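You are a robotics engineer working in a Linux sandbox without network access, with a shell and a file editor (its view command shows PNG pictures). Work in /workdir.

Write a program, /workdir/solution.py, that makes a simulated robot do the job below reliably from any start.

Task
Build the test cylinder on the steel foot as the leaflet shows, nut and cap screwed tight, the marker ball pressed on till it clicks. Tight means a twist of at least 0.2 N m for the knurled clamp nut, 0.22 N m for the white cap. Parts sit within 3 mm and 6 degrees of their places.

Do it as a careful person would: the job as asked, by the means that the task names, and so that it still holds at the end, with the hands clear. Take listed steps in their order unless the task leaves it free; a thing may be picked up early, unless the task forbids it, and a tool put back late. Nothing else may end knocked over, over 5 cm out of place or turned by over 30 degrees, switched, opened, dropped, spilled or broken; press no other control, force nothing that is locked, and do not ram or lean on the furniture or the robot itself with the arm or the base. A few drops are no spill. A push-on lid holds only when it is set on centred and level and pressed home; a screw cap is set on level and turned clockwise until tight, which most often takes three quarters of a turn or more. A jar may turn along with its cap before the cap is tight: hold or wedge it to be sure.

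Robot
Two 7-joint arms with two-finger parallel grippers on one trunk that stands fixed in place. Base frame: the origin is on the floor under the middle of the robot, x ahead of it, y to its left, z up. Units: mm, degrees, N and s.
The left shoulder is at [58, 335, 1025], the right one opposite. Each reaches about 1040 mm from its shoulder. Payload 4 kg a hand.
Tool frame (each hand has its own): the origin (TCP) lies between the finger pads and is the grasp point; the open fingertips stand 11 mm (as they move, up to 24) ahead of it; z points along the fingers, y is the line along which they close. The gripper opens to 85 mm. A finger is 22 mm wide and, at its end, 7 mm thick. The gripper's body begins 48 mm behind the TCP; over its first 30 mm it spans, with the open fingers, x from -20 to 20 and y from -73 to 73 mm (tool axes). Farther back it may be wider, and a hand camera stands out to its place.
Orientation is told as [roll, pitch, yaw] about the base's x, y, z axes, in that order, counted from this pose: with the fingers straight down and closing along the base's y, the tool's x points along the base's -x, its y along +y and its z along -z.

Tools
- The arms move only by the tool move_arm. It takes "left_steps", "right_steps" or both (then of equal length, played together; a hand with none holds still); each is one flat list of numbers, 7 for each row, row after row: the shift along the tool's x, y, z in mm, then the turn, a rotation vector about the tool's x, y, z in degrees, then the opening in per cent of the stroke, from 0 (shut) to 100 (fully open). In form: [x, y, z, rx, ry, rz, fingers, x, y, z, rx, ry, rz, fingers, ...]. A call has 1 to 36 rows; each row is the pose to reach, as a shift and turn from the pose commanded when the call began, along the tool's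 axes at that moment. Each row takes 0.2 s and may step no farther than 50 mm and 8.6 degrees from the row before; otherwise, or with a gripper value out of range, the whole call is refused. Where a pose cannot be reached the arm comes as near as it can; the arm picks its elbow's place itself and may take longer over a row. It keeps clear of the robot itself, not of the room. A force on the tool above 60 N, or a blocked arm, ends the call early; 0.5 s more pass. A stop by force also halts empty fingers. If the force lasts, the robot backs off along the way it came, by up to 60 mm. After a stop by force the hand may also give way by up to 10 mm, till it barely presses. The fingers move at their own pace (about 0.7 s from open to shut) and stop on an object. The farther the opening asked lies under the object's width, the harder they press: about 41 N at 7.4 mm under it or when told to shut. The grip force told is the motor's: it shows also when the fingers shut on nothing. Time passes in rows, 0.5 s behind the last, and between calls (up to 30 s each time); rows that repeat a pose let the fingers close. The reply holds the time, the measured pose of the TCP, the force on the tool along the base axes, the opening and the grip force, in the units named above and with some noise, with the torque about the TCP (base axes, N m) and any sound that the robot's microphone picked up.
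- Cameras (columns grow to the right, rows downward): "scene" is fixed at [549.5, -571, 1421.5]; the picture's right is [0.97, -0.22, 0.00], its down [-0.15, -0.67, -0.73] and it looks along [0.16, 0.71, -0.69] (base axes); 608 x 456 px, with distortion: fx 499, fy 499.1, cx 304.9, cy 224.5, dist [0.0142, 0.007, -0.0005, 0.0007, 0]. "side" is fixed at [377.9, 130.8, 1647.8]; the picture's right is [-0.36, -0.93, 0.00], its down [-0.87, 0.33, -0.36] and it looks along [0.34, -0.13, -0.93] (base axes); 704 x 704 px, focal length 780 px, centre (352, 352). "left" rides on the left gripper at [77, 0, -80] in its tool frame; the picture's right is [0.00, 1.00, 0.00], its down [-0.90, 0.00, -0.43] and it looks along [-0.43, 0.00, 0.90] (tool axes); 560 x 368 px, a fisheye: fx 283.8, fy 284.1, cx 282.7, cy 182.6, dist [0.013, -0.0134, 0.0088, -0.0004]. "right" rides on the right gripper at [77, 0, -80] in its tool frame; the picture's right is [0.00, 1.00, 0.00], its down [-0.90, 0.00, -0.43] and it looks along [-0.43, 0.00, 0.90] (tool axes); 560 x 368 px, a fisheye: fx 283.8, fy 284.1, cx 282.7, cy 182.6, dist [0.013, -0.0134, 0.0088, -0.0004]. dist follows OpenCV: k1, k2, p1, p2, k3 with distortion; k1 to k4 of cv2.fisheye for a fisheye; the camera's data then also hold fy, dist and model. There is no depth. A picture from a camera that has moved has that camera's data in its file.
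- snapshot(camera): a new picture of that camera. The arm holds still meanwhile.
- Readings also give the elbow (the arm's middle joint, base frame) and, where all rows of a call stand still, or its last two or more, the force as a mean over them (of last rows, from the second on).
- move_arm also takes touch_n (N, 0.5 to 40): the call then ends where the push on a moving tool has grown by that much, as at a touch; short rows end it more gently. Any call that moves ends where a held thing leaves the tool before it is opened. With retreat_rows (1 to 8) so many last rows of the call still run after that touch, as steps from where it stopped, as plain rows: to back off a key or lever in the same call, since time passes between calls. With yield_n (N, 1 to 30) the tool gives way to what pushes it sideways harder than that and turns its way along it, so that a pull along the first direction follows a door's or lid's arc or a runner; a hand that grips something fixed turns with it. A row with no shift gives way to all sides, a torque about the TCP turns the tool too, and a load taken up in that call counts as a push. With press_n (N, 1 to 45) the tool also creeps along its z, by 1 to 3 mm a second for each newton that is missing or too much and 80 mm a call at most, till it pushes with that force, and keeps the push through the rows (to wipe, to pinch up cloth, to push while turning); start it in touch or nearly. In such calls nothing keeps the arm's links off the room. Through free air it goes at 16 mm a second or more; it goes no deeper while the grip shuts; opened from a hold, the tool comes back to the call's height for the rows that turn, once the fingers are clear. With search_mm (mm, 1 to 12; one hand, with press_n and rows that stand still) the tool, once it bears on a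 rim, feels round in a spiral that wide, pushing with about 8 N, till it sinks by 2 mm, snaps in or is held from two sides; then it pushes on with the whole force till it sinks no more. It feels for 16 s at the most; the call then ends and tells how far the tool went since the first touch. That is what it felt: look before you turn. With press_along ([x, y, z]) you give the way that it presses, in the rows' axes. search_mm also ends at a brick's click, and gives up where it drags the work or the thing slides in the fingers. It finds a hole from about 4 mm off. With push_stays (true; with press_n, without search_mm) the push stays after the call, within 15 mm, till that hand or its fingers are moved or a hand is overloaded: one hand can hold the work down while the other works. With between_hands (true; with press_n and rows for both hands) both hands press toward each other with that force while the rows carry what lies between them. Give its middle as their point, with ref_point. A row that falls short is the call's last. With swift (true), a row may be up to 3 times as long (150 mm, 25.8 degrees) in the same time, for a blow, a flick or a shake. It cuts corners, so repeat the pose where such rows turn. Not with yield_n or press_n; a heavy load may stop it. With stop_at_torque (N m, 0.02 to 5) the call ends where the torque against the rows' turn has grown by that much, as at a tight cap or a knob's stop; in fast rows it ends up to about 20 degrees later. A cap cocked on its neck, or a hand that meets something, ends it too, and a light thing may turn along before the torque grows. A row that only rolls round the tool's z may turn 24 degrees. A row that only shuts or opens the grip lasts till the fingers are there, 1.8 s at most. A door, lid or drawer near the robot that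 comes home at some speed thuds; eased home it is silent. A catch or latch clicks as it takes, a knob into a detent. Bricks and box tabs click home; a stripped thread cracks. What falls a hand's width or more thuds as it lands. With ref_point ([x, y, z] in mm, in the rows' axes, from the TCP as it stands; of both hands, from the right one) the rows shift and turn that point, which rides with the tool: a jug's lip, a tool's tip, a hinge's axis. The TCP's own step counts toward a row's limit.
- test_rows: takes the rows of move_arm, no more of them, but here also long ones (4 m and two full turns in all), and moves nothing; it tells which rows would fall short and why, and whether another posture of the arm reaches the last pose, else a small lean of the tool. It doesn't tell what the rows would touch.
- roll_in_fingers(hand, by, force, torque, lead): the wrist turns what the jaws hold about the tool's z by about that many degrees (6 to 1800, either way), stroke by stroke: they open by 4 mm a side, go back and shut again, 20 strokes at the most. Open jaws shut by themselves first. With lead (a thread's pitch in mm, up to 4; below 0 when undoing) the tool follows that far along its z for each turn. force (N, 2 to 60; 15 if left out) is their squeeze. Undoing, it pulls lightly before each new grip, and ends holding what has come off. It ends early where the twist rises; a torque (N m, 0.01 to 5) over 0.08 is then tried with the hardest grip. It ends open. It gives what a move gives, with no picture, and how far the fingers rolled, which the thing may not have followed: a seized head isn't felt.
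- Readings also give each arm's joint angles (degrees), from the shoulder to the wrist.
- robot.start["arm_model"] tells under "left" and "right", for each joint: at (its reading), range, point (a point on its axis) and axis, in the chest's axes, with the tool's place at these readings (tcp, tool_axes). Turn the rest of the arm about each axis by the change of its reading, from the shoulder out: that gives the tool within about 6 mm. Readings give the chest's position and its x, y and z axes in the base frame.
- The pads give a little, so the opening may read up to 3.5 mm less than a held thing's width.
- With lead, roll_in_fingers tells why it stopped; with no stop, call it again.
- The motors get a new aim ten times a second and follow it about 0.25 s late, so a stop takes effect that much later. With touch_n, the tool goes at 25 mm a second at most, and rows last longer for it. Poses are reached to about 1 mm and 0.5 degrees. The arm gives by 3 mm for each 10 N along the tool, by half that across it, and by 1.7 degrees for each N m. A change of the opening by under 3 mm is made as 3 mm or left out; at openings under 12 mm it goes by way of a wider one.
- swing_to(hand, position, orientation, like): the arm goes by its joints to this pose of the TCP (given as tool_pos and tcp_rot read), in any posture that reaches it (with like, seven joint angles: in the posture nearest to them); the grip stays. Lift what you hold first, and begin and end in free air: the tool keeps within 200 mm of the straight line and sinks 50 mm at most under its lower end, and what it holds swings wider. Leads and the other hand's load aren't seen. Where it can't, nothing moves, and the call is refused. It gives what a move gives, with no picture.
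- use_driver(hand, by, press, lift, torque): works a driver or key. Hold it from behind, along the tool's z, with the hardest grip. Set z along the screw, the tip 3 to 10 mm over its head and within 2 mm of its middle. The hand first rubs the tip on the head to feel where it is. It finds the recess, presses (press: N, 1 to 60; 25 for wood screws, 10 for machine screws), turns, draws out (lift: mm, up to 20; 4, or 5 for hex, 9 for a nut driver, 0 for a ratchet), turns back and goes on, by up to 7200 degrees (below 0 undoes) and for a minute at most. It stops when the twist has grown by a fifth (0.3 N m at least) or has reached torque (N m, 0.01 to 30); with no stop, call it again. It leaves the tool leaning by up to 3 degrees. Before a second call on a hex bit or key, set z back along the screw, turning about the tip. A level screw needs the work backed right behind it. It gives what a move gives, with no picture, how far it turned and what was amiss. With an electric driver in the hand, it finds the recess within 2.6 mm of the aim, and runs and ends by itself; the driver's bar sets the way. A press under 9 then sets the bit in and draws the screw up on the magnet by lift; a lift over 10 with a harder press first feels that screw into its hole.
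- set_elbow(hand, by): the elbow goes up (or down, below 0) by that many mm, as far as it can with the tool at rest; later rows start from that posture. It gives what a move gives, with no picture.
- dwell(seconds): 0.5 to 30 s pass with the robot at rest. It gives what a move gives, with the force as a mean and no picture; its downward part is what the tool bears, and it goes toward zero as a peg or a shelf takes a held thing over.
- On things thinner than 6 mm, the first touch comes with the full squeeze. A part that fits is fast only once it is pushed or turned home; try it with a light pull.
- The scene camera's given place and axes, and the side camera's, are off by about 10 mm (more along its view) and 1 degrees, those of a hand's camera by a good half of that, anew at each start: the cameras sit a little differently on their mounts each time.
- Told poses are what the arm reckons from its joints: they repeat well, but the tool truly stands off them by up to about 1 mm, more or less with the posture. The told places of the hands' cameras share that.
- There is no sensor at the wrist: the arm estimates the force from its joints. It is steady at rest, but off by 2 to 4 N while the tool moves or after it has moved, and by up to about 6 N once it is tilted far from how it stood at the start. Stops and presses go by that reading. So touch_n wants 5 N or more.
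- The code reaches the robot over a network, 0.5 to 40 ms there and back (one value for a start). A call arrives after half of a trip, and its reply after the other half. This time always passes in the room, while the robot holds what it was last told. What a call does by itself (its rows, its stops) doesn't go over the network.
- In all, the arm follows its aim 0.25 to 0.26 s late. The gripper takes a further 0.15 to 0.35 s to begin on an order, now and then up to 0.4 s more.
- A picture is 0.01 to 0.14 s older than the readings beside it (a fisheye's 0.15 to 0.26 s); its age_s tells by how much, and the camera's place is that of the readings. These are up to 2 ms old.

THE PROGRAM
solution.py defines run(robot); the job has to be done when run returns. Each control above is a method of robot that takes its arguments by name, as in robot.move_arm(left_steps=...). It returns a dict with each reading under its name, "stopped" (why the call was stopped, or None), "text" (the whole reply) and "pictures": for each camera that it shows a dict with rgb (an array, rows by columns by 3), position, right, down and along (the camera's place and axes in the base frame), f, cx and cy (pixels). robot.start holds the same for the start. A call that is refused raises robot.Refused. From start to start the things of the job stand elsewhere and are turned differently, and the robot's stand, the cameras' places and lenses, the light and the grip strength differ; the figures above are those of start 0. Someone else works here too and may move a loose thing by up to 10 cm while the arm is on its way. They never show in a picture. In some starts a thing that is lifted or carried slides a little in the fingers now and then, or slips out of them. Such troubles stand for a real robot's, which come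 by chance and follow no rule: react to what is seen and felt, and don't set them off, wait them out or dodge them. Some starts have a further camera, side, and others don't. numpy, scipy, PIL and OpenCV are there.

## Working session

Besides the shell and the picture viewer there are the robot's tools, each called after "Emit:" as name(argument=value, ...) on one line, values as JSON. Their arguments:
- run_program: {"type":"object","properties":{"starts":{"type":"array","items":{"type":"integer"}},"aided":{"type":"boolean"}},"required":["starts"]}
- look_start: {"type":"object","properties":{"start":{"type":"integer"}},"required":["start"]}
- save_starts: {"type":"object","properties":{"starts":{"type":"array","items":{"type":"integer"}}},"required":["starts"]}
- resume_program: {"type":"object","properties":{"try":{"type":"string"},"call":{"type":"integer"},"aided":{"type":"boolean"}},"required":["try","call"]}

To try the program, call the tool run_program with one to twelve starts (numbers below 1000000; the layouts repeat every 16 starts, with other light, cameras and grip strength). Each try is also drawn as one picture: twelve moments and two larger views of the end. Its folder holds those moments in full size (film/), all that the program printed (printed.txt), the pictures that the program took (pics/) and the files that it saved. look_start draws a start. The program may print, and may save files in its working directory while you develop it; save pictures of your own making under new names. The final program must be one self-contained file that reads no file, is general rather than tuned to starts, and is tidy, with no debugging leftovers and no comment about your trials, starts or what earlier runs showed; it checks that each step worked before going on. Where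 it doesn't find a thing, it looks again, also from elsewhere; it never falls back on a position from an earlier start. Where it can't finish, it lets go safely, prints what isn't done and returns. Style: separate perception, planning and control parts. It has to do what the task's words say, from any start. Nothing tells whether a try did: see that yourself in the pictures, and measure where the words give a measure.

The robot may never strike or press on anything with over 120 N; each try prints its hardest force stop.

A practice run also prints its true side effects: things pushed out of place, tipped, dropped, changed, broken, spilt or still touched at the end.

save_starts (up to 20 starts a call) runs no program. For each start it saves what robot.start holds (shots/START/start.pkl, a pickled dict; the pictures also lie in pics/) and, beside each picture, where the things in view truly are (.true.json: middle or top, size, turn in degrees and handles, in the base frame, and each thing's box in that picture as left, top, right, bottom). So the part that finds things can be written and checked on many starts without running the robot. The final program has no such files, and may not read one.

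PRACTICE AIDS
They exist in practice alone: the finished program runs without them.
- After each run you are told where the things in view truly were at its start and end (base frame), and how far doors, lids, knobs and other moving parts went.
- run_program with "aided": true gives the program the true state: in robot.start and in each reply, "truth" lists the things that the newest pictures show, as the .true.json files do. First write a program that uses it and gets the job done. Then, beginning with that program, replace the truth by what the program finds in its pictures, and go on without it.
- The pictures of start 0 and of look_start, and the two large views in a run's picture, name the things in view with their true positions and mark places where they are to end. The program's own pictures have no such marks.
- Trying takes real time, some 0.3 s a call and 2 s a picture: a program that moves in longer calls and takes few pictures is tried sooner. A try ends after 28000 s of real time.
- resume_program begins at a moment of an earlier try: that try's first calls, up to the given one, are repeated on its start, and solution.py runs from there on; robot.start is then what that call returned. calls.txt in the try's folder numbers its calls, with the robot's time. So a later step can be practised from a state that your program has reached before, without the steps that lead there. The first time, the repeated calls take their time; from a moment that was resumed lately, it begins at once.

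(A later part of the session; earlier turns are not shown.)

```bash
cd /workdir; cat src/e_plan.py src/f_arms.py
```

```text
# ======================================================================================
# Planning
# ======================================================================================

UPPER_ARM, FOREARM, HAND_LENGTH = 420.8, 314.4, 309.5
HOVER = 100.0       # the hand stops and looks this high over a grasp
HOLDER_TILT = 62.0  # the hand that holds the foot leans this far, to keep under the one that screws
HOLDER_OPENING = 66.0
HOLDER_DEPTH = 6.0  # and its pads reach this far past the foot's axis


@lru_cache(maxsize=None)
def hand_points(opening):
    """Points on the hand, its cameras and the wrist, in the tool frame."""
    boxes = finger_boxes(opening) + [((-57, -30), (-22, 22), (-112, -74)), ((66, 97), (-11, 11), (-105, -75)),
                                     ((35, 74), (-46, 46), (-157, -130))]
    wrist = [circle(38 if z > -240 else 48, z, 16)[0] for z in range(-75, -360, -18)]
    return np.vstack([box_surface(box, 11) for box in boxes] + wrist)


def load_points(kind, hold):
    """Points on a held part, in the tool frame."""
    shape = kind.shape
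    heights = np.linspace(0, shape.height, int(shape.height / 20) + 2)
    return hold.to_base(np.vstack([circle(shape.radius, z, 12)[0] for z in heights]))


class Obstacles:
    """All that stands on the table, as upright columns, and the map of the foreign things."""

    def __init__(self, world, but=None):
        self.map, self.table = world.map, world.table
        columns = []
        for shape, pose in world.solids(but):
            if is_upright(pose):
                tiers = shape.tiers + (((shape.sphere[0], 0, shape.height),) if shape.sphere else ())
                columns += [(*pose.place[:2], radius, pose.place[2] + top) for radius, _, top in tiers]
            else:
                columns += [(*pose.to_base(z * UP)[:2], shape.radius + 1, world.table + 2 * shape.radius)
                            for z in np.linspace(0, shape.height, int(shape.height / 12) + 2)]
        self.columns = np.array(columns).reshape(-1, 4)

    def gap(self, points):
        """The least room between these points and the obstacles."""
        aside = np.hypot(points[:, :1] - self.columns[:, 0], points[:, 1:2] - self.columns[:, 1]) - self.columns[:, 2]
        above = points[:, 2:] - self.columns[:, 3]
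        gap = np.where((aside > 0) & (above > 0), np.hypot(aside, above), np.maximum(aside, above)).min(initial=999)
        return min(gap, (points[:, 2] - self.map.at(self.map.heights, points)).min()) if self.map else gap


class Reach:
    """What one arm reaches."""

    def __init__(self, side, shoulder):
        self.side, self.shoulder = side, shoulder

    def bearing(self, place):
        return heading_of(place - self.shoulder)

    def margin(self, *tools):
        """How far these tool poses lie, at least, inside the arm's reach and the wrist's range."""
        margins = []
        for tool in tools:
            to_wrist = tool.place - HAND_LENGTH * tool.axes[:, 2] - self.shoulder
            span = np.linalg.norm(to_wrist)
            along = to_wrist / span
            drop = np.arccos(np.clip((span ** 2 + FOREARM ** 2 - UPPER_ARM ** 2) / (2 * span * FOREARM), -1, 1))
            forearm = np.cos(drop) * along - np.sin(drop) * unit(UP - along[2] * along)
            margins += [span - 285, 727 - span, 3 * (115 - angle_between(forearm, tool.axes[:, 2]))]
        return min(margins)

    def worth(self, tools, obstacles=None, points=None):
        """How good a series of tool poses is, of which the first is the lowest; -inf if it won't do."""
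        margin = self.margin(*tools)
        if margin < 0:
            return -np.inf
        gap = obstacles.gap(tools[0].to_base(points)) if obstacles else 20.0
        skew = abs(wrap(facing(tools[0].axes) - self.bearing(tools[0].place)))
        return min(gap, 20.0) + min(margin, 50.0) / 5 - skew / 10 if gap > 2.5 else -np.inf

    def headings(self, place, spread=90):
        return self.bearing(place) + np.arange(-spread, spread + 1, 7.5)

    def station(self):
        """Where the hand waits, clear of the table and of the other arm."""
        sign = SIDES[self.side]
        return Pose(self.shoulder + 490 * level(35 * sign) - 25 * UP, lean(35 * sign, 10))

    def aloft(self, place):
        """A pose on the way to `place` that is high enough for the arm to change its posture."""
        return Pose(self.shoulder + 570 * level(self.bearing(place)) + 105 * UP, lean(self.bearing(place), 25))


def best_of(options):
    """The option of the highest worth, from (worth, option) pairs; None if none will do."""
    worth, option = max(options, key=lambda pair: pair[0], default=(-np.inf, None))
    return option if np.isfinite(worth) else None


def grip_on(kind, heading, tilt):
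    """The tool's pose in a part's frame. The pads' low corner lies on the axis, so the bore stays free."""
    axes, tip = lean(heading, tilt), fingertip(kind.width)
    if kind.shape.sphere:
        return Pose(kind.shape.sphere[1] * UP - axes @ (0.0, 0.0, tip - 10.0), axes)
    return Pose(kind.grip_height * UP - axes @ (-11.0 * np.sign(tilt), 0.0, tip), axes)


def carrying(hold, place, heading):
    """The tool pose, with this heading, in which a held part stands upright at `place`."""
    axis = hold.axes[:, 2]
    across = unit(np.array([0.0, 1.0, 0.0]) - axis[1] * axis)
    wanted = level(heading - 90)
    axes = np.column_stack([np.cross(wanted, UP), wanted, UP]) @ np.array([np.cross(across, axis), across, axis])
    return Pose(place - axes @ hold.place, axes)


def viewpoint(world, heading, kind=None, hold=None):
    """The tool pose from which the assembly shows beyond the fingers, and beyond a part that they hold."""
    axes = lean(heading, 45)
    lowest = ((hand_points(60) if kind is None else load_points(kind, hold)) @ axes.T)[:, 2].min()
    short = 75.0 if kind is None else 170.0 if kind is SLEEVE else 110.0
    place = world.foot.pose.place - short * level(heading)
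    return Pose(np.array([place[0], place[1], world.top() + 20 - lowest]), axes)


def plan_inspection(world, reach, heading, tried):
    """The viewpoint that is nearest to a heading and well aside from the headings already tried."""
    return best_of((reach.worth([viewpoint(world, other)]) - abs(wrap(other - heading)) / 5, viewpoint(world, other))
                   for other in reach.headings(world.foot.place, 75)
                   if all(abs(wrap(other - earlier)) > 25 for earlier in tried))


def plan_delivery(world, reach, part, hold):
    """The worth of the best heading from which this arm can set a held part on the assembly, and that heading."""
    obstacles, points = Obstacles(world, but=world.foot), hand_points(part.kind.width + 16)
    seat = world.on_foot(part.rest).place
    over = np.array([seat[0], seat[1], world.top() + 10])
    return max((reach.worth([carrying(hold, seat, heading), carrying(hold, over, heading),
                             viewpoint(world, heading, part.kind, hold)], obstacles, points), heading)
               for heading in reach.headings(seat, 75))


@dataclass
class Grasp:
    side: str
    grip: Pose          # the tool's pose in the frame of the part as it lies
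    hold: Pose          # the part's pose in the tool frame, with the end up that is to be up
    opening: float
    delivers: bool      # whether it can be set on the assembly from this grasp, by this arm


def grips_on(kind, pose, reach, table, delivering):
    """Tool poses that take a part, each with the part's pose as it counts for that grip, and a penalty."""
    if is_upright(pose):
        for tilt in (45, 54, 62) if delivering else (45, 62, 20, -25):
            for heading in reach.headings(pose.place, 90 if tilt > 40 else 180):
                yield pose.times(grip_on(kind, heading, tilt)), pose, abs(tilt - 45) / 1.5
    elif pose.axes[2, 2] > -0.5:
        flipped = pose.times(Pose(kind.shape.height * UP, np.diag([1.0, -1.0, -1.0])))
        for end_up in (pose, flipped) if kind.reversible else (pose,):
            for tilt in (90 - kind.stances[0], 68, 55) if kind is BALL else (62, 50):
                yield end_up.times(grip_on(kind, heading_of(-end_up.axes[2]), tilt)), end_up, (90 - tilt) / 2
    elif not delivering:        # it is upside down, and has to be laid on its side first
        toward = heading_of(pose.axes[:, 2])
        for heading in reach.headings(pose.place, 180) if is_plumb(pose) else (toward, toward + 180):
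            for tilt in (45, 30, -30, -45):
                tool = standing(*middle(kind, pose)[:2], table).times(grip_on(kind, heading, tilt))
                if any(footings(kind, tool.inverse().times(pose))):
                    yield tool, pose, 0.0


def footings(kind, hold):
    """The ways to lay a held part down, as it was laid out first, each as the table's pose in the tool frame."""
    axis = hold.axes[:, 2]
    aside = unit(np.cross((0.0, 1.0, 0.0), axis))
    for rise, sign in ((rise, sign) for rise in kind.stances[:2] for sign in (1, -1)[:1 if rise == 90 else 2]):
        up = np.sin(np.radians(rise)) * axis + sign * np.cos(np.radians(rise)) * aside
        footing = Pose(middle(kind, hold) - middle(kind, resting(kind, 0, 0, 0, rise))[2] * up, axes_about(up))
        if footing.to_own(hand_points(kind.width))[:, 2].min() > -3:
            yield footing


def plan_grasp(world, reaches, part, favoured):
    """The best grasp on a loose part: if possible one from which it can be set on without a regrasp."""
    obstacles = Obstacles(world, but=part)
    for delivering in (True, False):
        for spare in (18, 9):
            options, opening = [], part.kind.width + spare
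            for reach in reaches:
                deliveries = {}
                for tool, pose, penalty in grips_on(part.kind, part.pose, reach, world.table, delivering):
                    lowest = tool.to_base(hand_points(part.kind.width))[:, 2].min() - world.table
                    if lowest < -2:
                        continue
                    tool = tool.shifted(max(0.0, 1.5 - lowest) * UP)
                    hold = tool.inverse().times(pose)
                    worth = reach.worth([tool, tool.shifted(HOVER * UP)], obstacles, hand_points(opening))
                    if delivering and np.isfinite(worth):
                        if penalty not in deliveries:
                            deliveries[penalty] = plan_delivery(world, reach, part, hold)[0]
                        worth += deliveries[penalty] / 2
                    options.append((worth - penalty + 4 * (reach.side == favoured),
                                    Grasp(reach.side, part.pose.inverse().times(tool), hold, opening, delivering)))
            if best_of(options):
                return best_of(options)
    return None


def plan_set_down(world, reach, kind, hold, near):
    """A tool pose that lays a held part on a bare spot of the table, close to `near`."""
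    obstacles, table_map = Obstacles(world), world.map
    spots = table_map.cells[::2, ::2][table_map.room[::2, ::2] > 70]
    spots = np.column_stack([spots, np.full(len(spots), world.table)])
    spots = spots[np.argsort(np.linalg.norm(spots[:, :2] - near[:2], axis=1))]
    for footing in footings(kind, hold):
        points = np.vstack([hand_points(kind.width + 18), load_points(kind, hold)])
        for spot in spots:
            if obstacles.gap(spot[None]) > kind.shape.radius + 35 and obstacles.gap(spot[None] + 100 * UP) > 110:
                tools = [carrying(footing, spot, heading) for heading in reach.headings(spot, 180)[::2]]
                tool = best_of((reach.worth([tool, tool.shifted(HOVER * UP)], obstacles, points), tool)
                               for tool in tools)
                if tool:
                    return tool
    return None


def screwing_pose(world, part, reach):
    """The tool pose, straight down, that takes a nut or cap on the assembly by its rim."""
    height = world.built[part] + part.kind.thread.grip_height + fingertip(part.kind.width)
    place = world.on_foot(height).place
    return Pose(place, lean(reach.bearing(place), 0))


def plan_holding(world, reach):
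    """The tool pose in which this arm holds the foot by its base."""
    obstacles = Obstacles(world, but=world.foot)
    tools = [world.foot.pose.times(grip_on(FOOT, heading, HOLDER_TILT)).shifted(HOLDER_DEPTH * level(heading))
             for heading in reach.headings(world.foot.place, 75)]
    return best_of((reach.worth([tool, tool.shifted(2 * HOVER * UP)], obstacles, hand_points(HOLDER_OPENING)), tool)
                   for tool in tools)


def plan_look(world, reach, place):
    """The worth of the best tool pose from which the camera shows the table around `place`, and that pose."""
    options = []
    for tilt, short in ((20, 60.0), (45, 170.0)):
        for heading in reach.headings(place, 60)[::2]:
            tool = Pose(np.array([*(place[:2] - short * level(heading)[:2]), world.table + 235]), lean(heading, tilt))
            options.append((reach.worth([tool], Obstacles(world), hand_points(FULL_OPENING)) - tilt / 10, tool))
    return max(options, key=lambda option: option[0])


def search_places(world, around):
    """Places on the table to look at, the nearest to `around` first."""
    grid = [np.array([x, y, world.table]) for x in (580.0, 800.0) for y in np.arange(-480.0, 481.0, 240.0)]
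    if around is None:
        return grid[::-1]
    near = [around + 110 * level(heading) for heading in (180, 60, -60)]
    return [around] + near + sorted(grid, key=lambda place: np.linalg.norm(place - around))


def between(start, goal, swing, step):
    """The poses on the straight way to a goal, at most a row's shift and turn apart.

    `swing` is the change of heading, which may be the long way round.
    """
    rest = rotvec_of((turn(swing * UP) @ start.axes).T @ goal.axes)
    count = max(np.linalg.norm(goal.place - start.place) / step, np.hypot(1.1 * swing, 1.5 * np.linalg.norm(rest)) / 8.3)
    count = max(1, int(np.ceil(count)))
    return [Pose(start.place + share * (goal.place - start.place), turn(share * swing * UP) @ start.axes @ turn(share * rest))
            for share in np.arange(1, count + 1) / count]


def plan_way(obstacles, reach, points, start, goal, swing):
    """The poses of a way from one tool pose to another: straight if that is clear, else over the top."""
    def room(tool):
        placed = tool.to_base(points)
        return min(obstacles.gap(placed), placed[:, 2].min() - obstacles.table)

    enough = min(30.0, room(start), room(goal)) - 2
    options = []
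    for height in [0.0] + list(obstacles.table + np.arange(150.0, 400.0, 35.0)):
        up, across = (tool.shifted(max(0.0, height - tool.place[2]) * UP) for tool in (start, goal))
        checked = between(up, across, swing, 20.0)
        worth = min(min(map(room, checked)) - enough, 0.0) + min(reach.margin(*checked) + 10, 0.0) / 3
        way = between(up, across, swing, 45.0)
        if up.place[2] > start.place[2]:
            way = between(start, up, 0.0, 45.0) + way
        if across.place[2] > goal.place[2]:
            way = way + between(across, goal, 0.0, 40.0)
        if worth == 0:
            return way
        options.append((worth - height / 200, way))
    return best_of(options)


# ======================================================================================
# Control
# ======================================================================================

class Trouble(Exception):
    """A step didn't work."""


class Slipped(Trouble):
    """The fingers lost what they held."""


class FellShort(Trouble):
    """An arm couldn't reach a pose."""


class Arm:
    """One arm: its readings, its moves and its camera."""

    def __init__(self, rig, side):
        self.rig, self.side = rig, side
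        chest = Pose(np.array(rig.reply["chest position"]), np.transpose(rig.reply["chest axes"]))
        self.reach = Reach(side, chest.to_base(rig.reply["arm_model"][side]["point"][1]))
        self.mount = None           # the camera's pose in the tool frame, once it is calibrated
        self.opening = FULL_OPENING
        self.held_width = None
        self.aim = self.pose        # rows count from the commanded pose, which no reading tells

    def read(self, name):
        return self.rig.reply[f"{self.side}_{name}"]

    @property
    def pose(self):
        axes = Rotation.from_euler("xyz", self.read("tcp_rot"), degrees=True).as_matrix() @ np.diag([-1.0, 1.0, -1.0])
        return Pose(np.array(self.read("tool_pos")), axes)

    @property
    def winding(self):
        """How far the wrist is wound clockwise from the middle of its range."""
        joints = self.read("joint angles")
        return SIDES[self.side] * (joints[6] + joints[4] * np.cos(np.radians(joints[5])))

    def is_twisted(self, limit):
        """Whether the upper arm leans back, or a joint that rolls a link stands beyond a limit."""
        joints = self.read("joint angles")
        return joints[1] < -25 or max(map(abs, joints[::2])) > limit

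    def swing_toward(self, goal):
        """The change of heading that leads to a goal and leaves the wrist least wound."""
        direct = wrap(facing(goal.axes) - facing(self.aim.axes))
        by_shoulder = self.reach.bearing(goal.place) - self.reach.bearing(self.aim.place)
        return min((direct, direct - 360, direct + 360),
                   key=lambda swing: abs(self.winding - swing + by_shoulder) + abs(swing) / 20)

    def row(self, pose):
        return [*self.aim.to_own(pose.place), *rotvec_of(self.aim.axes.T @ pose.axes), self.opening / 0.85]

    def is_at(self, goal, shift=4.0, angle=3.0):
        return (np.linalg.norm(self.pose.place - goal.place) < shift
                and np.linalg.norm(rotvec_of(self.pose.axes.T @ goal.axes)) < angle)

    def note_arrival(self, goal, touched):
        """Updates the estimate of the commanded pose after rows that led to `goal`."""
        way, miss = goal.place - self.aim.place, self.pose.place - goal.place
        if touched:
            self.aim = goal.shifted(unit(way) * (miss @ unit(way)))
        elif self.rig.reply["stopped"] or not self.is_at(goal):
            self.aim = self.pose
        else:
            trust = min(0.15 + np.linalg.norm(way) / 400, 0.7)
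            self.aim = Pose(goal.place + trust * miss, goal.axes @ turn(0.3 * rotvec_of(goal.axes.T @ self.pose.axes)))

    def follow(self, poses, settle=0, touch=None):
        """Moves through poses that lie a row apart. Returns whether it ended at a touch."""
        poses = list(poses) + [poses[-1]] * settle
        options = {"touch_n": touch} if touch else {}
        while poses:
            count = 1
            while count < min(len(poses), 36) and np.linalg.norm(self.row(poses[count])[3:6]) < 150:
                count += 1
            stopped = self.rig.move({self: [self.row(pose) for pose in poses[:count]]}, **options)
            touched = bool(touch and stopped and "as was asked" in stopped)
            self.note_arrival(poses[count - 1], touched)
            self.check_load(stopped and not touched)
            if touched:
                return True
            if stopped:
                raise Trouble(f"the {self.side} arm was stopped: {stopped}")
            if not self.is_at(poses[count - 1], 4.0 if "out of reach" in self.rig.reply["text"] else 25.0, 6.0):
                raise FellShort(f"the {self.side} arm fell short of a pose")
            poses = poses[count:]
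        return False

    def check_load(self, wait):
        if self.held_width and wait:
            self.rig.move({self: [self.row(self.aim)] * 3})
        if self.held_width and self.read("width") < self.held_width - 5:
            self.held_width = None
            raise Slipped(f"the part slipped from the {self.side} hand")

    def straight(self, goal, step=30.0, settle=0, touch=None):
        return self.follow(between(self.aim, goal, wrap(facing(goal.axes) - facing(self.aim.axes)), step), settle, touch)

    def rise(self, by):
        self.straight(self.aim.shifted(by * UP))

    def feel_down(self, goal, force=7.0):
        """Goes slowly to a pose below. Returns whether it met something on the way."""
        return self.straight(goal, 5.0 if force < 10 else 3.0, touch=force)

    def shove(self, by):
        """Shifts the commanded pose, which the hand need not follow as it bears on something."""
        goal = self.aim.shifted(by)
        stopped = self.rig.move({self: [self.row(goal)]})
        self.aim = self.pose if stopped else goal
        self.check_load(stopped)

    def bear_down(self, depths, forces):
        """Pushes down, steering against the arm's sideways give, till it clicks or the force is the most allowed
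        at that depth. Then it takes the load off. Returns whether it clicked."""
        start, unloaded = self.pose.place, self.read("force")[2]
        for _ in range(30):
            self.shove((start - self.pose.place) * (1, 1, 0) - 2.0 * UP)
            allowed = np.interp(start[2] - self.pose.place[2], depths, forces)
            if "snap" in self.rig.reply["text"] or self.read("force")[2] - unloaded > allowed:
                break
        heard = self.rig.reply["text"]
        self.shove(self.pose.place - self.aim.place)
        return "snap" in heard + self.rig.reply["text"]

    def grip(self, opening):
        self.opening, self.held_width = opening, None
        self.rig.move({self: [self.row(self.aim)]})

    def roll(self, angle, sink=0.0, step=24.0):
        """Turns the hand clockwise about its own axis while it sinks along it."""
        count = int(abs(angle) / step) + 1
        shares = np.arange(1, count + 1) / count
        stopped = self.rig.move({self: [[0, 0, sink * s, 0, 0, angle * s, self.opening / 0.85] for s in shares]})
        goal = self.aim.times(Pose(sink * UP, turn(angle * UP)))
        self.aim = goal if not stopped and self.is_at(goal, 6.0, 8.0) else self.pose
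        if stopped and "left the tool" not in stopped:      # fingers that slip round a part report that, too
            raise Trouble(f"the {self.side} arm was stopped: {stopped}")

    def twist(self, torque, pitch):
        """Screws on, for one turn at most, till the wrist feels this torque. Returns whether it did."""
        self.rig.reply = self.rig.robot.roll_in_fingers(hand=self.side, by=360, torque=torque, lead=pitch)
        self.aim, self.opening = self.pose, self.read("width")
        return "rose to the torque" in (self.rig.reply["stopped"] or "")

    def unwind(self):
        """Takes the arm, high over the table, into the posture that leaves the wrist the most room."""
        goal = self.aim
        sign = SIDES[self.side]
        like = [-sign * self.reach.bearing(goal.place), 40, 0, 90, 0, 20, 0]
        angles = Rotation.from_matrix(goal.axes @ np.diag([-1.0, 1.0, -1.0])).as_euler("xyz", degrees=True)
        try:
            self.rig.reply = self.rig.robot.swing_to(hand=self.side, position=goal.place.tolist(),
                                                     orientation=angles.tolist(), like=like)
        except self.rig.robot.Refused:
            return
        self.aim = self.pose
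        self.check_load(False)

    def picture(self):
        return self.rig.robot.snapshot(camera=self.side)["pictures"][self.side]

    def look(self):
        return View(self.picture(), self.side, self.pose, self.read("width"), self.mount)


class Rig:
    """The robot with its two arms and its latest readings."""

    def __init__(self, robot):
        self.robot, self.reply = robot, robot.start
        self.arms = {side: Arm(self, side) for side in SIDES}

    def other(self, arm):
        return next(other for other in self.arms.values() if other is not arm)

    def move(self, rows, **options):
        """Plays each arm's rows. Returns why the call was stopped, or None."""
        steps = {f"{arm.side}_steps": [round(float(x), 3) for row in own for x in row] for arm, own in rows.items()}
        self.reply = self.robot.move_arm(**steps, **options)
        return self.reply["stopped"]

    def move_both(self, goals):
        """Moves both hands straight to their goals at once, and lets them come to rest."""
        ways = {arm: between(arm.aim, goal, arm.swing_toward(goal), 45.0) for arm, goal in goals.items()}
        count = max(map(len, ways.values())) + 1
        stopped = self.move({arm: [arm.row(pose) for pose in way + way[-1:] * (count - len(way))]
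                             for arm, way in ways.items()})
        for arm, goal in goals.items():
            arm.note_arrival(goal, False)
        if stopped:
            raise Trouble(f"the arms were stopped: {stopped}")
```

```bash
cd /workdir; cat src/g_job.py
```

```text
# ---------- the job ----------

# The hands' poses for the first look round, for the left hand: x, y, height over the table, heading, tilt.
SURVEY = ((660, 240, 220, 0, 10), (610, 320, 200, -10, 45), (640, 130, 200, -30, 45), (720, 170, 240, 0, 45))
# Sideways shifts to try where a part catches on an edge, as seen from the hand: how far, and which way.
NUDGES = [(0.5, 180)] + [(radius, way) for radius in (1.2, 2.2) for way in (180, 120, 240, 0, 60, 300)]
# How hard the ball may be pushed, by how deep it has gone: gently till the stud is in its socket.
BALL_PUSH = (4.0, 6.0, 13.0, 15.0), (17.0, 32.0, 32.0, 0.0)
STROKE = 275.0      # the wrist's longest stroke


class Builder:
    def __init__(self, robot):
        self.rig, self.world = Rig(robot), World()
        self.arm = None         # the arm at work; the other one waits at its station
        self.hold = None        # the carried part's pose in the tool frame
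        self.holder = None      # the arm that holds the foot
        self.done = []

    def build(self):
        self.survey()
        for part in self.world.parts[1:]:
            self.persist(part)
            self.done.append(part)

    def persist(self, part):
        """Does a part's step; after a trouble it lets go and takes the step up again."""
        for _ in range(8):
            try:
                self.let_go()
                if part not in self.world.built:
                    self.mount(part)
                if part.kind.thread:
                    self.tighten(part)
                return
            except Trouble as trouble:
                print(f"{part.kind.name}: {trouble}")
        raise Trouble(f"the {part.kind.name} can't be fitted")

    # ----- getting about -----

    def use(self, arm):
        """Makes this the arm at work, after the other one has left the table."""
        if self.arm is not arm and self.arm is not None:
            self.park(self.arm)
        self.arm = arm
        return arm

    def park(self, arm):
        self.travel(arm, arm.reach.station(), settle=0)
        if arm.is_twisted(100):
            arm.unwind()

    def travel(self, arm, goal, opening=None, settle=1):
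        """Takes the hand, clear of all things, to a pose in free air; if need be by way of a fresh posture."""
        points = self.outline_of(arm, opening or 0)
        arm.opening = opening or arm.opening

        def go(to, rest):
            arm.follow(plan_way(Obstacles(self.world), arm.reach, points, arm.aim, to, arm.swing_toward(to)), rest)

        with suppress(FellShort):
            go(goal, settle)
            if arm.is_at(goal) and not arm.is_twisted(160):
                return
        with suppress(FellShort):
            go(arm.reach.aloft(arm.aim.place), 0)
        if arm.pose.place[2] > self.world.table + 330:
            arm.unwind()
        go(goal, settle)

    def outline_of(self, arm, opening=0):
        """Points on a hand and on what it carries, in the tool frame."""
        points = hand_points(round(max(arm.read("width"), opening)))
        carried = self.world.carried
        return np.vstack([points, load_points(carried.kind, self.hold)]) if carried else points

    def observe(self, arm):
        """Takes a picture and updates what is known, including how a carried part sits in the fingers."""
        view = arm.look()
        if self.world.carried:
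            self.hold = hold_in(view, self.world.carried.kind, self.hold) or self.hold
        self.world.observe(view, self.in_hand(arm))
        return view

    def in_hand(self, arm):
        return [(self.world.carried.kind.shape, arm.pose.times(self.hold))] if self.world.carried else []

    # ----- finding -----

    def survey(self):
        """Both hands look round; the pictures give the parts, the table and the cameras' mounts."""
        arms, views = list(self.rig.arms.values()), []

        def look_from(poses):
            self.rig.move_both(dict(zip(arms, poses)))
            views.extend(arm.look() for arm in arms)

        def mirrored(arm, x, y, height, heading, tilt):
            sign = SIDES[arm.side]
            return Pose(np.array([x, sign * y, NOMINAL_TABLE + height]), lean(sign * heading, tilt))

        for share in (0.0, 0.5):
            headings = [facing(arm.aim.axes) + share * arm.swing_toward(mirrored(arm, *SURVEY[0])) for arm in arms]
            look_from([mirrored(arm, 600, 240, 220, SIDES[arm.side] * heading, 0) for arm, heading in zip(arms, headings)])
        for pose in SURVEY:
            look_from([mirrored(arm, *pose) for arm in arms])
        self.rig.move_both({arm: arm.reach.station() for arm in arms})
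        for side, mount in self.world.survey(views).items():
            self.rig.arms[side].mount = mount
        self.map_table(views)
        for part in self.world.lost():
            views += self.search(part)
            self.map_table(views)

    def map_table(self, views):
        found = [part for part in self.world.parts if part.pose is not None]
        self.world.map = TableMap(views, self.world.table, found)

    def search(self, part):
        """Looks from place after place till a lost part is found. Returns the views that it took."""
        views, part.sought = [], part.pose is None
        for place in search_places(self.world, part.place):
            if part.pose is not None:
                break
            arms = [self.arm] if self.world.carried else self.rig.arms.values()
            looks = [(arm, *plan_look(self.world, arm.reach, place)) for arm in arms]
            choice = best_of((worth + 15 * (arm is self.arm), (arm, tool)) for arm, worth, tool in looks)
            if choice:
                arm = self.use(choice[0])
                self.travel(arm, choice[1], None if self.world.carried else FULL_OPENING)
                views.append(self.observe(arm))
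        return views

    def locate(self, part):
        self.search(part)
        if part.pose is None:
            part.fell = True
            raise Trouble(f"the {part.kind.name} is nowhere to be seen")

    # ----- picking -----

    def grasp_on(self, part):
        reaches = [arm.reach for arm in self.rig.arms.values()]
        return plan_grasp(self.world, reaches, part, self.arm and self.arm.side)

    def make_room(self, plan, crowded):
        """Sets aside the loose part, if there is one, without which `plan` finds a way to the crowded part."""
        for part in self.world.loose():
            if part.pose is not None and part is not crowded and np.linalg.norm(part.place - crowded.place) < 250:
                pose, part.pose = part.pose, None
                helps = plan()
                part.pose = pose
                if helps and self.grasp_on(part):
                    self.pick(part)
                    self.set_down(part.place + 100 * unit(part.place - crowded.place))
                    return
        crowded.pose = None
        raise Trouble(f"no hand can get at the {crowded.kind.name}")

    def is_as_known(self, arm, part, within):
        """Looks, and tells whether the part is still where it was and all else is accounted for."""
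        before, lost = part.pose, set(self.world.lost())
        if self.observe(arm) is not part.seen_in:
            part.pose = None
            return False
        return (lost >= set(self.world.lost()) and np.linalg.norm(part.pose.place - before.place) < within
                and angle_between(part.pose.axes[:, 2], before.axes[:, 2]) < 15)

    def approach(self, part):
        """Brings a hand down to just over its grasp on a part, looking as it goes. Returns that grasp."""
        is_stance_sure = not part.fell
        for _ in range(8):
            self.locate(part)
            self.locate(self.world.foot)
            for other in self.world.lost():
                if not other.sought:
                    self.search(other)
            grasp = self.grasp_on(part)
            if grasp is None:
                self.make_room(lambda: self.grasp_on(part), part)
                continue
            arm = self.use(self.rig.arms[grasp.side])
            self.travel(arm, part.pose.times(grasp.grip).shifted(HOVER * UP), grasp.opening)
            if not is_stance_sure:
                part.pose, is_stance_sure = None, True
                self.observe(arm)
                continue
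            if not self.is_as_known(arm, part, 8.0):
                continue
            tool = part.pose.times(grasp.grip)
            if Obstacles(self.world, but=part).gap(tool.to_base(hand_points(grasp.opening))) < 1:
                continue
            arm.straight(tool.shifted(36 * UP), 25.0, settle=1)
            if self.is_as_known(arm, part, 5.0):
                return grasp
            arm.rise(HOVER - 36)
        raise Trouble("it doesn't stay where it was seen")

    def pick(self, part):
        grasp = self.approach(part)
        arm, tool = self.arm, part.pose.times(grasp.grip)
        if arm.feel_down(tool, 8.0):
            short = arm.pose.place[2] - tool.place[2]
            arm.rise(1.5 if short < 4 else HOVER - short)
            if short >= 4:
                raise Trouble("the fingers met something on their way down")
        arm.grip(0.0)
        if not -3.5 < arm.read("width") - part.kind.width < 1.5:
            arm.grip(grasp.opening)
            arm.rise(HOVER)
            raise Trouble("the fingers didn't shut on it")
        pose = tool.times(grasp.hold)
        hold = arm.pose.inverse().times(pose)
        self.hold = hold.shifted(-middle(part.kind, hold) * (0, 1, 0))
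        arm.held_width, self.world.carried, part.pose = part.kind.width, part, None
        on_assembly = np.linalg.norm(pose.place[:2] - self.world.foot.place[:2]) < 10
        arm.rise(self.world.top() + 20 - pose.place[2] if on_assembly else 60.0)
        return grasp

    def release(self):
        """Opens the fingers on a part that stands on something."""
        part, arm = self.world.carried, self.arm
        pose = arm.pose.times(self.hold)
        arm.grip(part.kind.width + 16)
        self.world.carried = None
        return pose

    def set_down(self, near):
        """Lays the carried part on a bare spot of the table."""
        part, arm = self.world.carried, self.arm
        tool = plan_set_down(self.world, arm.reach, part.kind, self.hold, near)
        if tool is None:
            raise Trouble("there is no room to set it down")
        self.travel(arm, tool.shifted(45 * UP))
        arm.feel_down(tool.shifted(-14 * UP))
        part.set(settled(part.kind, self.release(), self.world.table))
        part.fell = True
        arm.rise(HOVER)

    # ----- setting on -----

    def mount(self, part):
        """Fetches a part and sets it on the assembly."""
        world = self.world
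        try:
            for _ in range(3):
                if self.pick(part).delivers:
                    break
                self.set_down(world.foot.place)
            else:
                raise Trouble("no arm can bring it to the foot")
            heading = self.line_up(part)
            if part.kind is BALL:
                self.press(heading)
            else:
                self.lower(part, heading)
            self.release()
        except Slipped:
            if self.note_fall() is not part or np.linalg.norm(part.place[:2] - world.foot.place[:2]) > 15:
                raise
            self.arm.grip(part.kind.width + 16)
        self.clear_assembly(self.arm)
        self.inspect(part, part.rest)

    def note_fall(self):
        """Records that the carried part has fallen from where the hand is, and returns that part."""
        part, self.world.carried = self.world.carried, None
        part.place, part.fell = middle(part.kind, self.arm.pose.times(self.hold)), True
        return part

    def line_up(self, part):
        """Brings the carried part onto the assembly's axis, just over its top. Returns the hand's heading."""
        world, arm = self.world, self.arm
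        for _ in range(4):
            self.locate(world.foot)
            worth, heading = plan_delivery(world, arm.reach, part, self.hold)
            if not np.isfinite(worth):
                raise Trouble("the hand can't get to the foot with it")
            self.travel(arm, viewpoint(world, heading, part.kind, self.hold), settle=2)
            if self.is_as_known(arm, world.foot, 10.0):
                break
        else:
            raise Trouble("the foot doesn't stay where it was seen")
        above = world.assembly().height
        arm.straight(carrying(self.hold, world.on_foot(above + 20).place, heading), 25.0)
        arm.straight(carrying(self.hold, world.on_foot(above + 8).place, heading), 6.0, settle=1)
        view = arm.look()
        self.hold = hold_in(view, part.kind, self.hold) or self.hold
        if part.kind is SLEEVE:
            world.sight_past(view, self.in_hand(arm))
        return heading

    def lower(self, part, heading):
        """Lowers the carried part till it is home. Where it catches, it lifts and tries a little to the side."""
        arm, home = self.arm, self.world.on_foot(part.rest).place
        for nudge in (radius * level(heading + way) for radius, way in NUDGES):
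            height = arm.aim.times(self.hold).place[2] - home[2]
            arm.straight(carrying(self.hold, home + nudge + height * UP, heading))
            if not arm.feel_down(carrying(self.hold, home + nudge - 15 * UP, heading)):
                raise Trouble("it met nothing where it should have come to rest")
            if arm.pose.times(self.hold).place[2] - home[2] < (2.5 if part.kind is CAP else 5.0):
                return
            arm.rise(5.0)
        raise Trouble("it doesn't go on")

    def press(self, heading):
        """Presses the ball on till it clicks. Where it bears on the stud's top, it tries a little to the side."""
        arm, stud = self.arm, self.world.on_foot(self.world.assembly().height).place
        for radius, way in NUDGES[:1] + NUDGES[-6:]:
            start = carrying(self.hold, stud + UP + radius * level(heading + way), heading)
            arm.straight(start, 4.0, settle=1)
            if arm.bear_down(*BALL_PUSH):
                return
            depth = start.place[2] - arm.pose.place[2]
            if depth > 12:
                raise Trouble("it slid off the stud")
            arm.rise(depth + 1)
        raise Trouble("it doesn't click")

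    def clear_assembly(self, arm):
        """Raises a hand till it and its load are over the assembly's top."""
        top = self.world.top() if self.world.carried else max(self.world.top(), self.world.table + 175)
        by = top + 12 - arm.pose.to_base(self.outline_of(arm))[:, 2].min()
        if by > 0:
            arm.rise(by)

    def inspect(self, part, height):
        """Looks at the assembly, if need be from more sides, and raises unless the part sits on it at this height."""
        world, arm, pose, tried = self.world, self.arm, None, []
        world.built[part] = height
        for _ in range(3):
            self.locate(world.foot)
            tool = plan_inspection(world, self.use(arm).reach, facing(arm.aim.axes), tried)
            if tool:
                tried.append(facing(tool.axes))
                self.travel(arm, tool, max(arm.opening, 50.0))
                view = self.observe(arm)
                pose = (world.foot.pose and world.find_on_foot(view, part)) or pose
                if pose and abs(pose.place[2] - world.table - height) < 4:
                    return
        if pose and height < part.rest:
            world.built[part] = min(pose.place[2] - world.table, part.rest)
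            raise Trouble("it isn't screwed home")
        del world.built[part]
        part.pose, part.place, part.fell = pose, world.foot.place, pose is None
        raise Trouble("it sits too high" if pose else "it isn't on the assembly")

    # ----- screwing -----

    def tighten(self, part):
        """Screws the nut or the cap down with one hand while the other holds the foot."""
        world = self.world
        self.locate(world.foot)
        turner = max(self.rig.arms.values(), key=lambda arm: arm.reach.margin(screwing_pose(world, part, arm.reach)))
        self.hold_foot(self.rig.other(turner))
        self.arm = turner
        self.straddle(part)
        self.screw(part)
        self.let_go()
        self.inspect(part, part.seat)

    def hold_foot(self, arm):
        world = self.world
        for _ in range(4):
            self.locate(world.foot)
            tool = plan_holding(world, arm.reach)
            if tool is None:
                self.make_room(lambda: plan_holding(world, arm.reach), world.foot)
                continue
            grip, back = world.foot.pose.inverse().times(tool), -level(facing(tool.axes))
            self.travel(self.use(arm), tool.shifted((world.assembly().height + 20) * UP + 36 * back), HOLDER_OPENING)
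            if self.is_as_known(arm, world.foot, 8.0):
                break
        else:
            raise Trouble("the foot doesn't stay where it was seen")
        tool = world.foot.pose.times(grip)
        self.holder = arm
        arm.straight(tool.shifted(120 * UP + 16 * back), 25.0)
        arm.straight(tool.shifted(40 * UP + 16 * back), 20.0)
        arm.straight(tool.shifted(30 * UP), 10.0)
        if arm.feel_down(tool, 8.0):
            if arm.pose.place[2] - tool.place[2] > 5:
                raise Trouble("the fingers met something on their way down")
            arm.rise(1.5)
        arm.grip(0.0)
        if abs(arm.read("width") - FOOT.width) > 3:
            raise Trouble("the hand didn't get hold of the foot")

    def straddle(self, part):
        """Brings the open fingers down on either side of the nut or the cap."""
        world, arm = self.world, self.arm
        tool = screwing_pose(world, part, arm.reach)
        above = tool.shifted(50 * UP)
        if arm.reach.margin(above) < 5:
            above = Pose(above.place, lean(facing(tool.axes), 8))
        self.travel(arm, above, max(part.kind.width + 16, 55.0), settle=2)
        if not self.is_as_known(arm, world.foot, 6.0):
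            raise Trouble("the foot isn't where it was")
        tool = screwing_pose(world, part, arm.reach)
        arm.opening = part.kind.width + 10
        arm.straight(tool.shifted(20 * UP), 10.0)
        if arm.feel_down(tool, 8.0) and arm.pose.place[2] - tool.place[2] > 3:
            raise Trouble("the fingers met something on their way down")

    def screw(self, part):
        """Runs it down the thread in long strokes, turns till the wrist feels the twist, and then a little more."""
        arm, thread = self.arm, part.kind.thread
        self.stroke(part, 360 * (self.world.built[part] - part.seat) / thread.pitch - 60, 24.0)
        if not any(arm.twist(thread.twist, thread.pitch) for _ in range(3)):
            self.stroke(part, thread.overrun[0], 8.0)
            if not arm.twist(thread.twist, thread.pitch):
                raise Trouble("it doesn't get tight")
        self.world.built[part] = part.seat
        self.stroke(part, np.interp(self.holder.read("gripper_force"), (25, 40), thread.overrun), 8.0)
        arm.roll(-arm.winding)

    def stroke(self, part, total, step):
        """Turns the part by this angle, in as many strokes as that takes."""
        arm, built = self.arm, self.world.built
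        count = int(np.ceil(total / STROKE))
        for _ in range(count):
            arm.roll(-total / count / 2 - arm.winding)
            arm.grip(0.0)
            if abs(arm.read("width") - part.kind.width) > 3:
                raise Trouble("it isn't between the fingers")
            sink = min(part.kind.thread.pitch * total / count / 360, built[part] - part.seat)
            arm.roll(total / count, sink, step)
            built[part] -= sink
            arm.grip(part.kind.width + 9)

    # ----- ending -----

    def let_go(self):
        """Leaves both hands empty and over the work, and all things standing safely."""
        if self.holder:
            if self.arm is not self.holder:
                self.arm.grip(min(self.arm.read("width") + 9, FULL_OPENING))
                self.clear_assembly(self.arm)
            arm = self.use(self.holder)
            arm.grip(HOLDER_OPENING)
            self.holder = None
            arm.straight(arm.aim.shifted(30 * UP - 16 * level(facing(arm.aim.axes))), 15.0)
            self.clear_assembly(arm)
        elif self.world.carried:
            try:
                if self.arm.held_width is None:
                    raise Slipped
                self.clear_assembly(self.arm)
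                self.set_down(self.world.carried.place)
            except Slipped:
                self.note_fall()

    def finish(self):
        self.let_go()
        if self.arm:
            self.park(self.arm)


def run(robot):
    builder = Builder(robot)
    try:
        builder.build()
    except (Trouble, robot.Refused) as trouble:
        print(f"Stopped: {trouble}")
    try:
        builder.finish()
    except (Trouble, robot.Refused) as trouble:
        print(f"The hands couldn't be taken clear: {trouble}")
    left = [part.kind.name for part in builder.world.parts[1:] if part not in builder.done]
    print("Not done: " + ", ".join(left) if left else "The test cylinder is built.")
```

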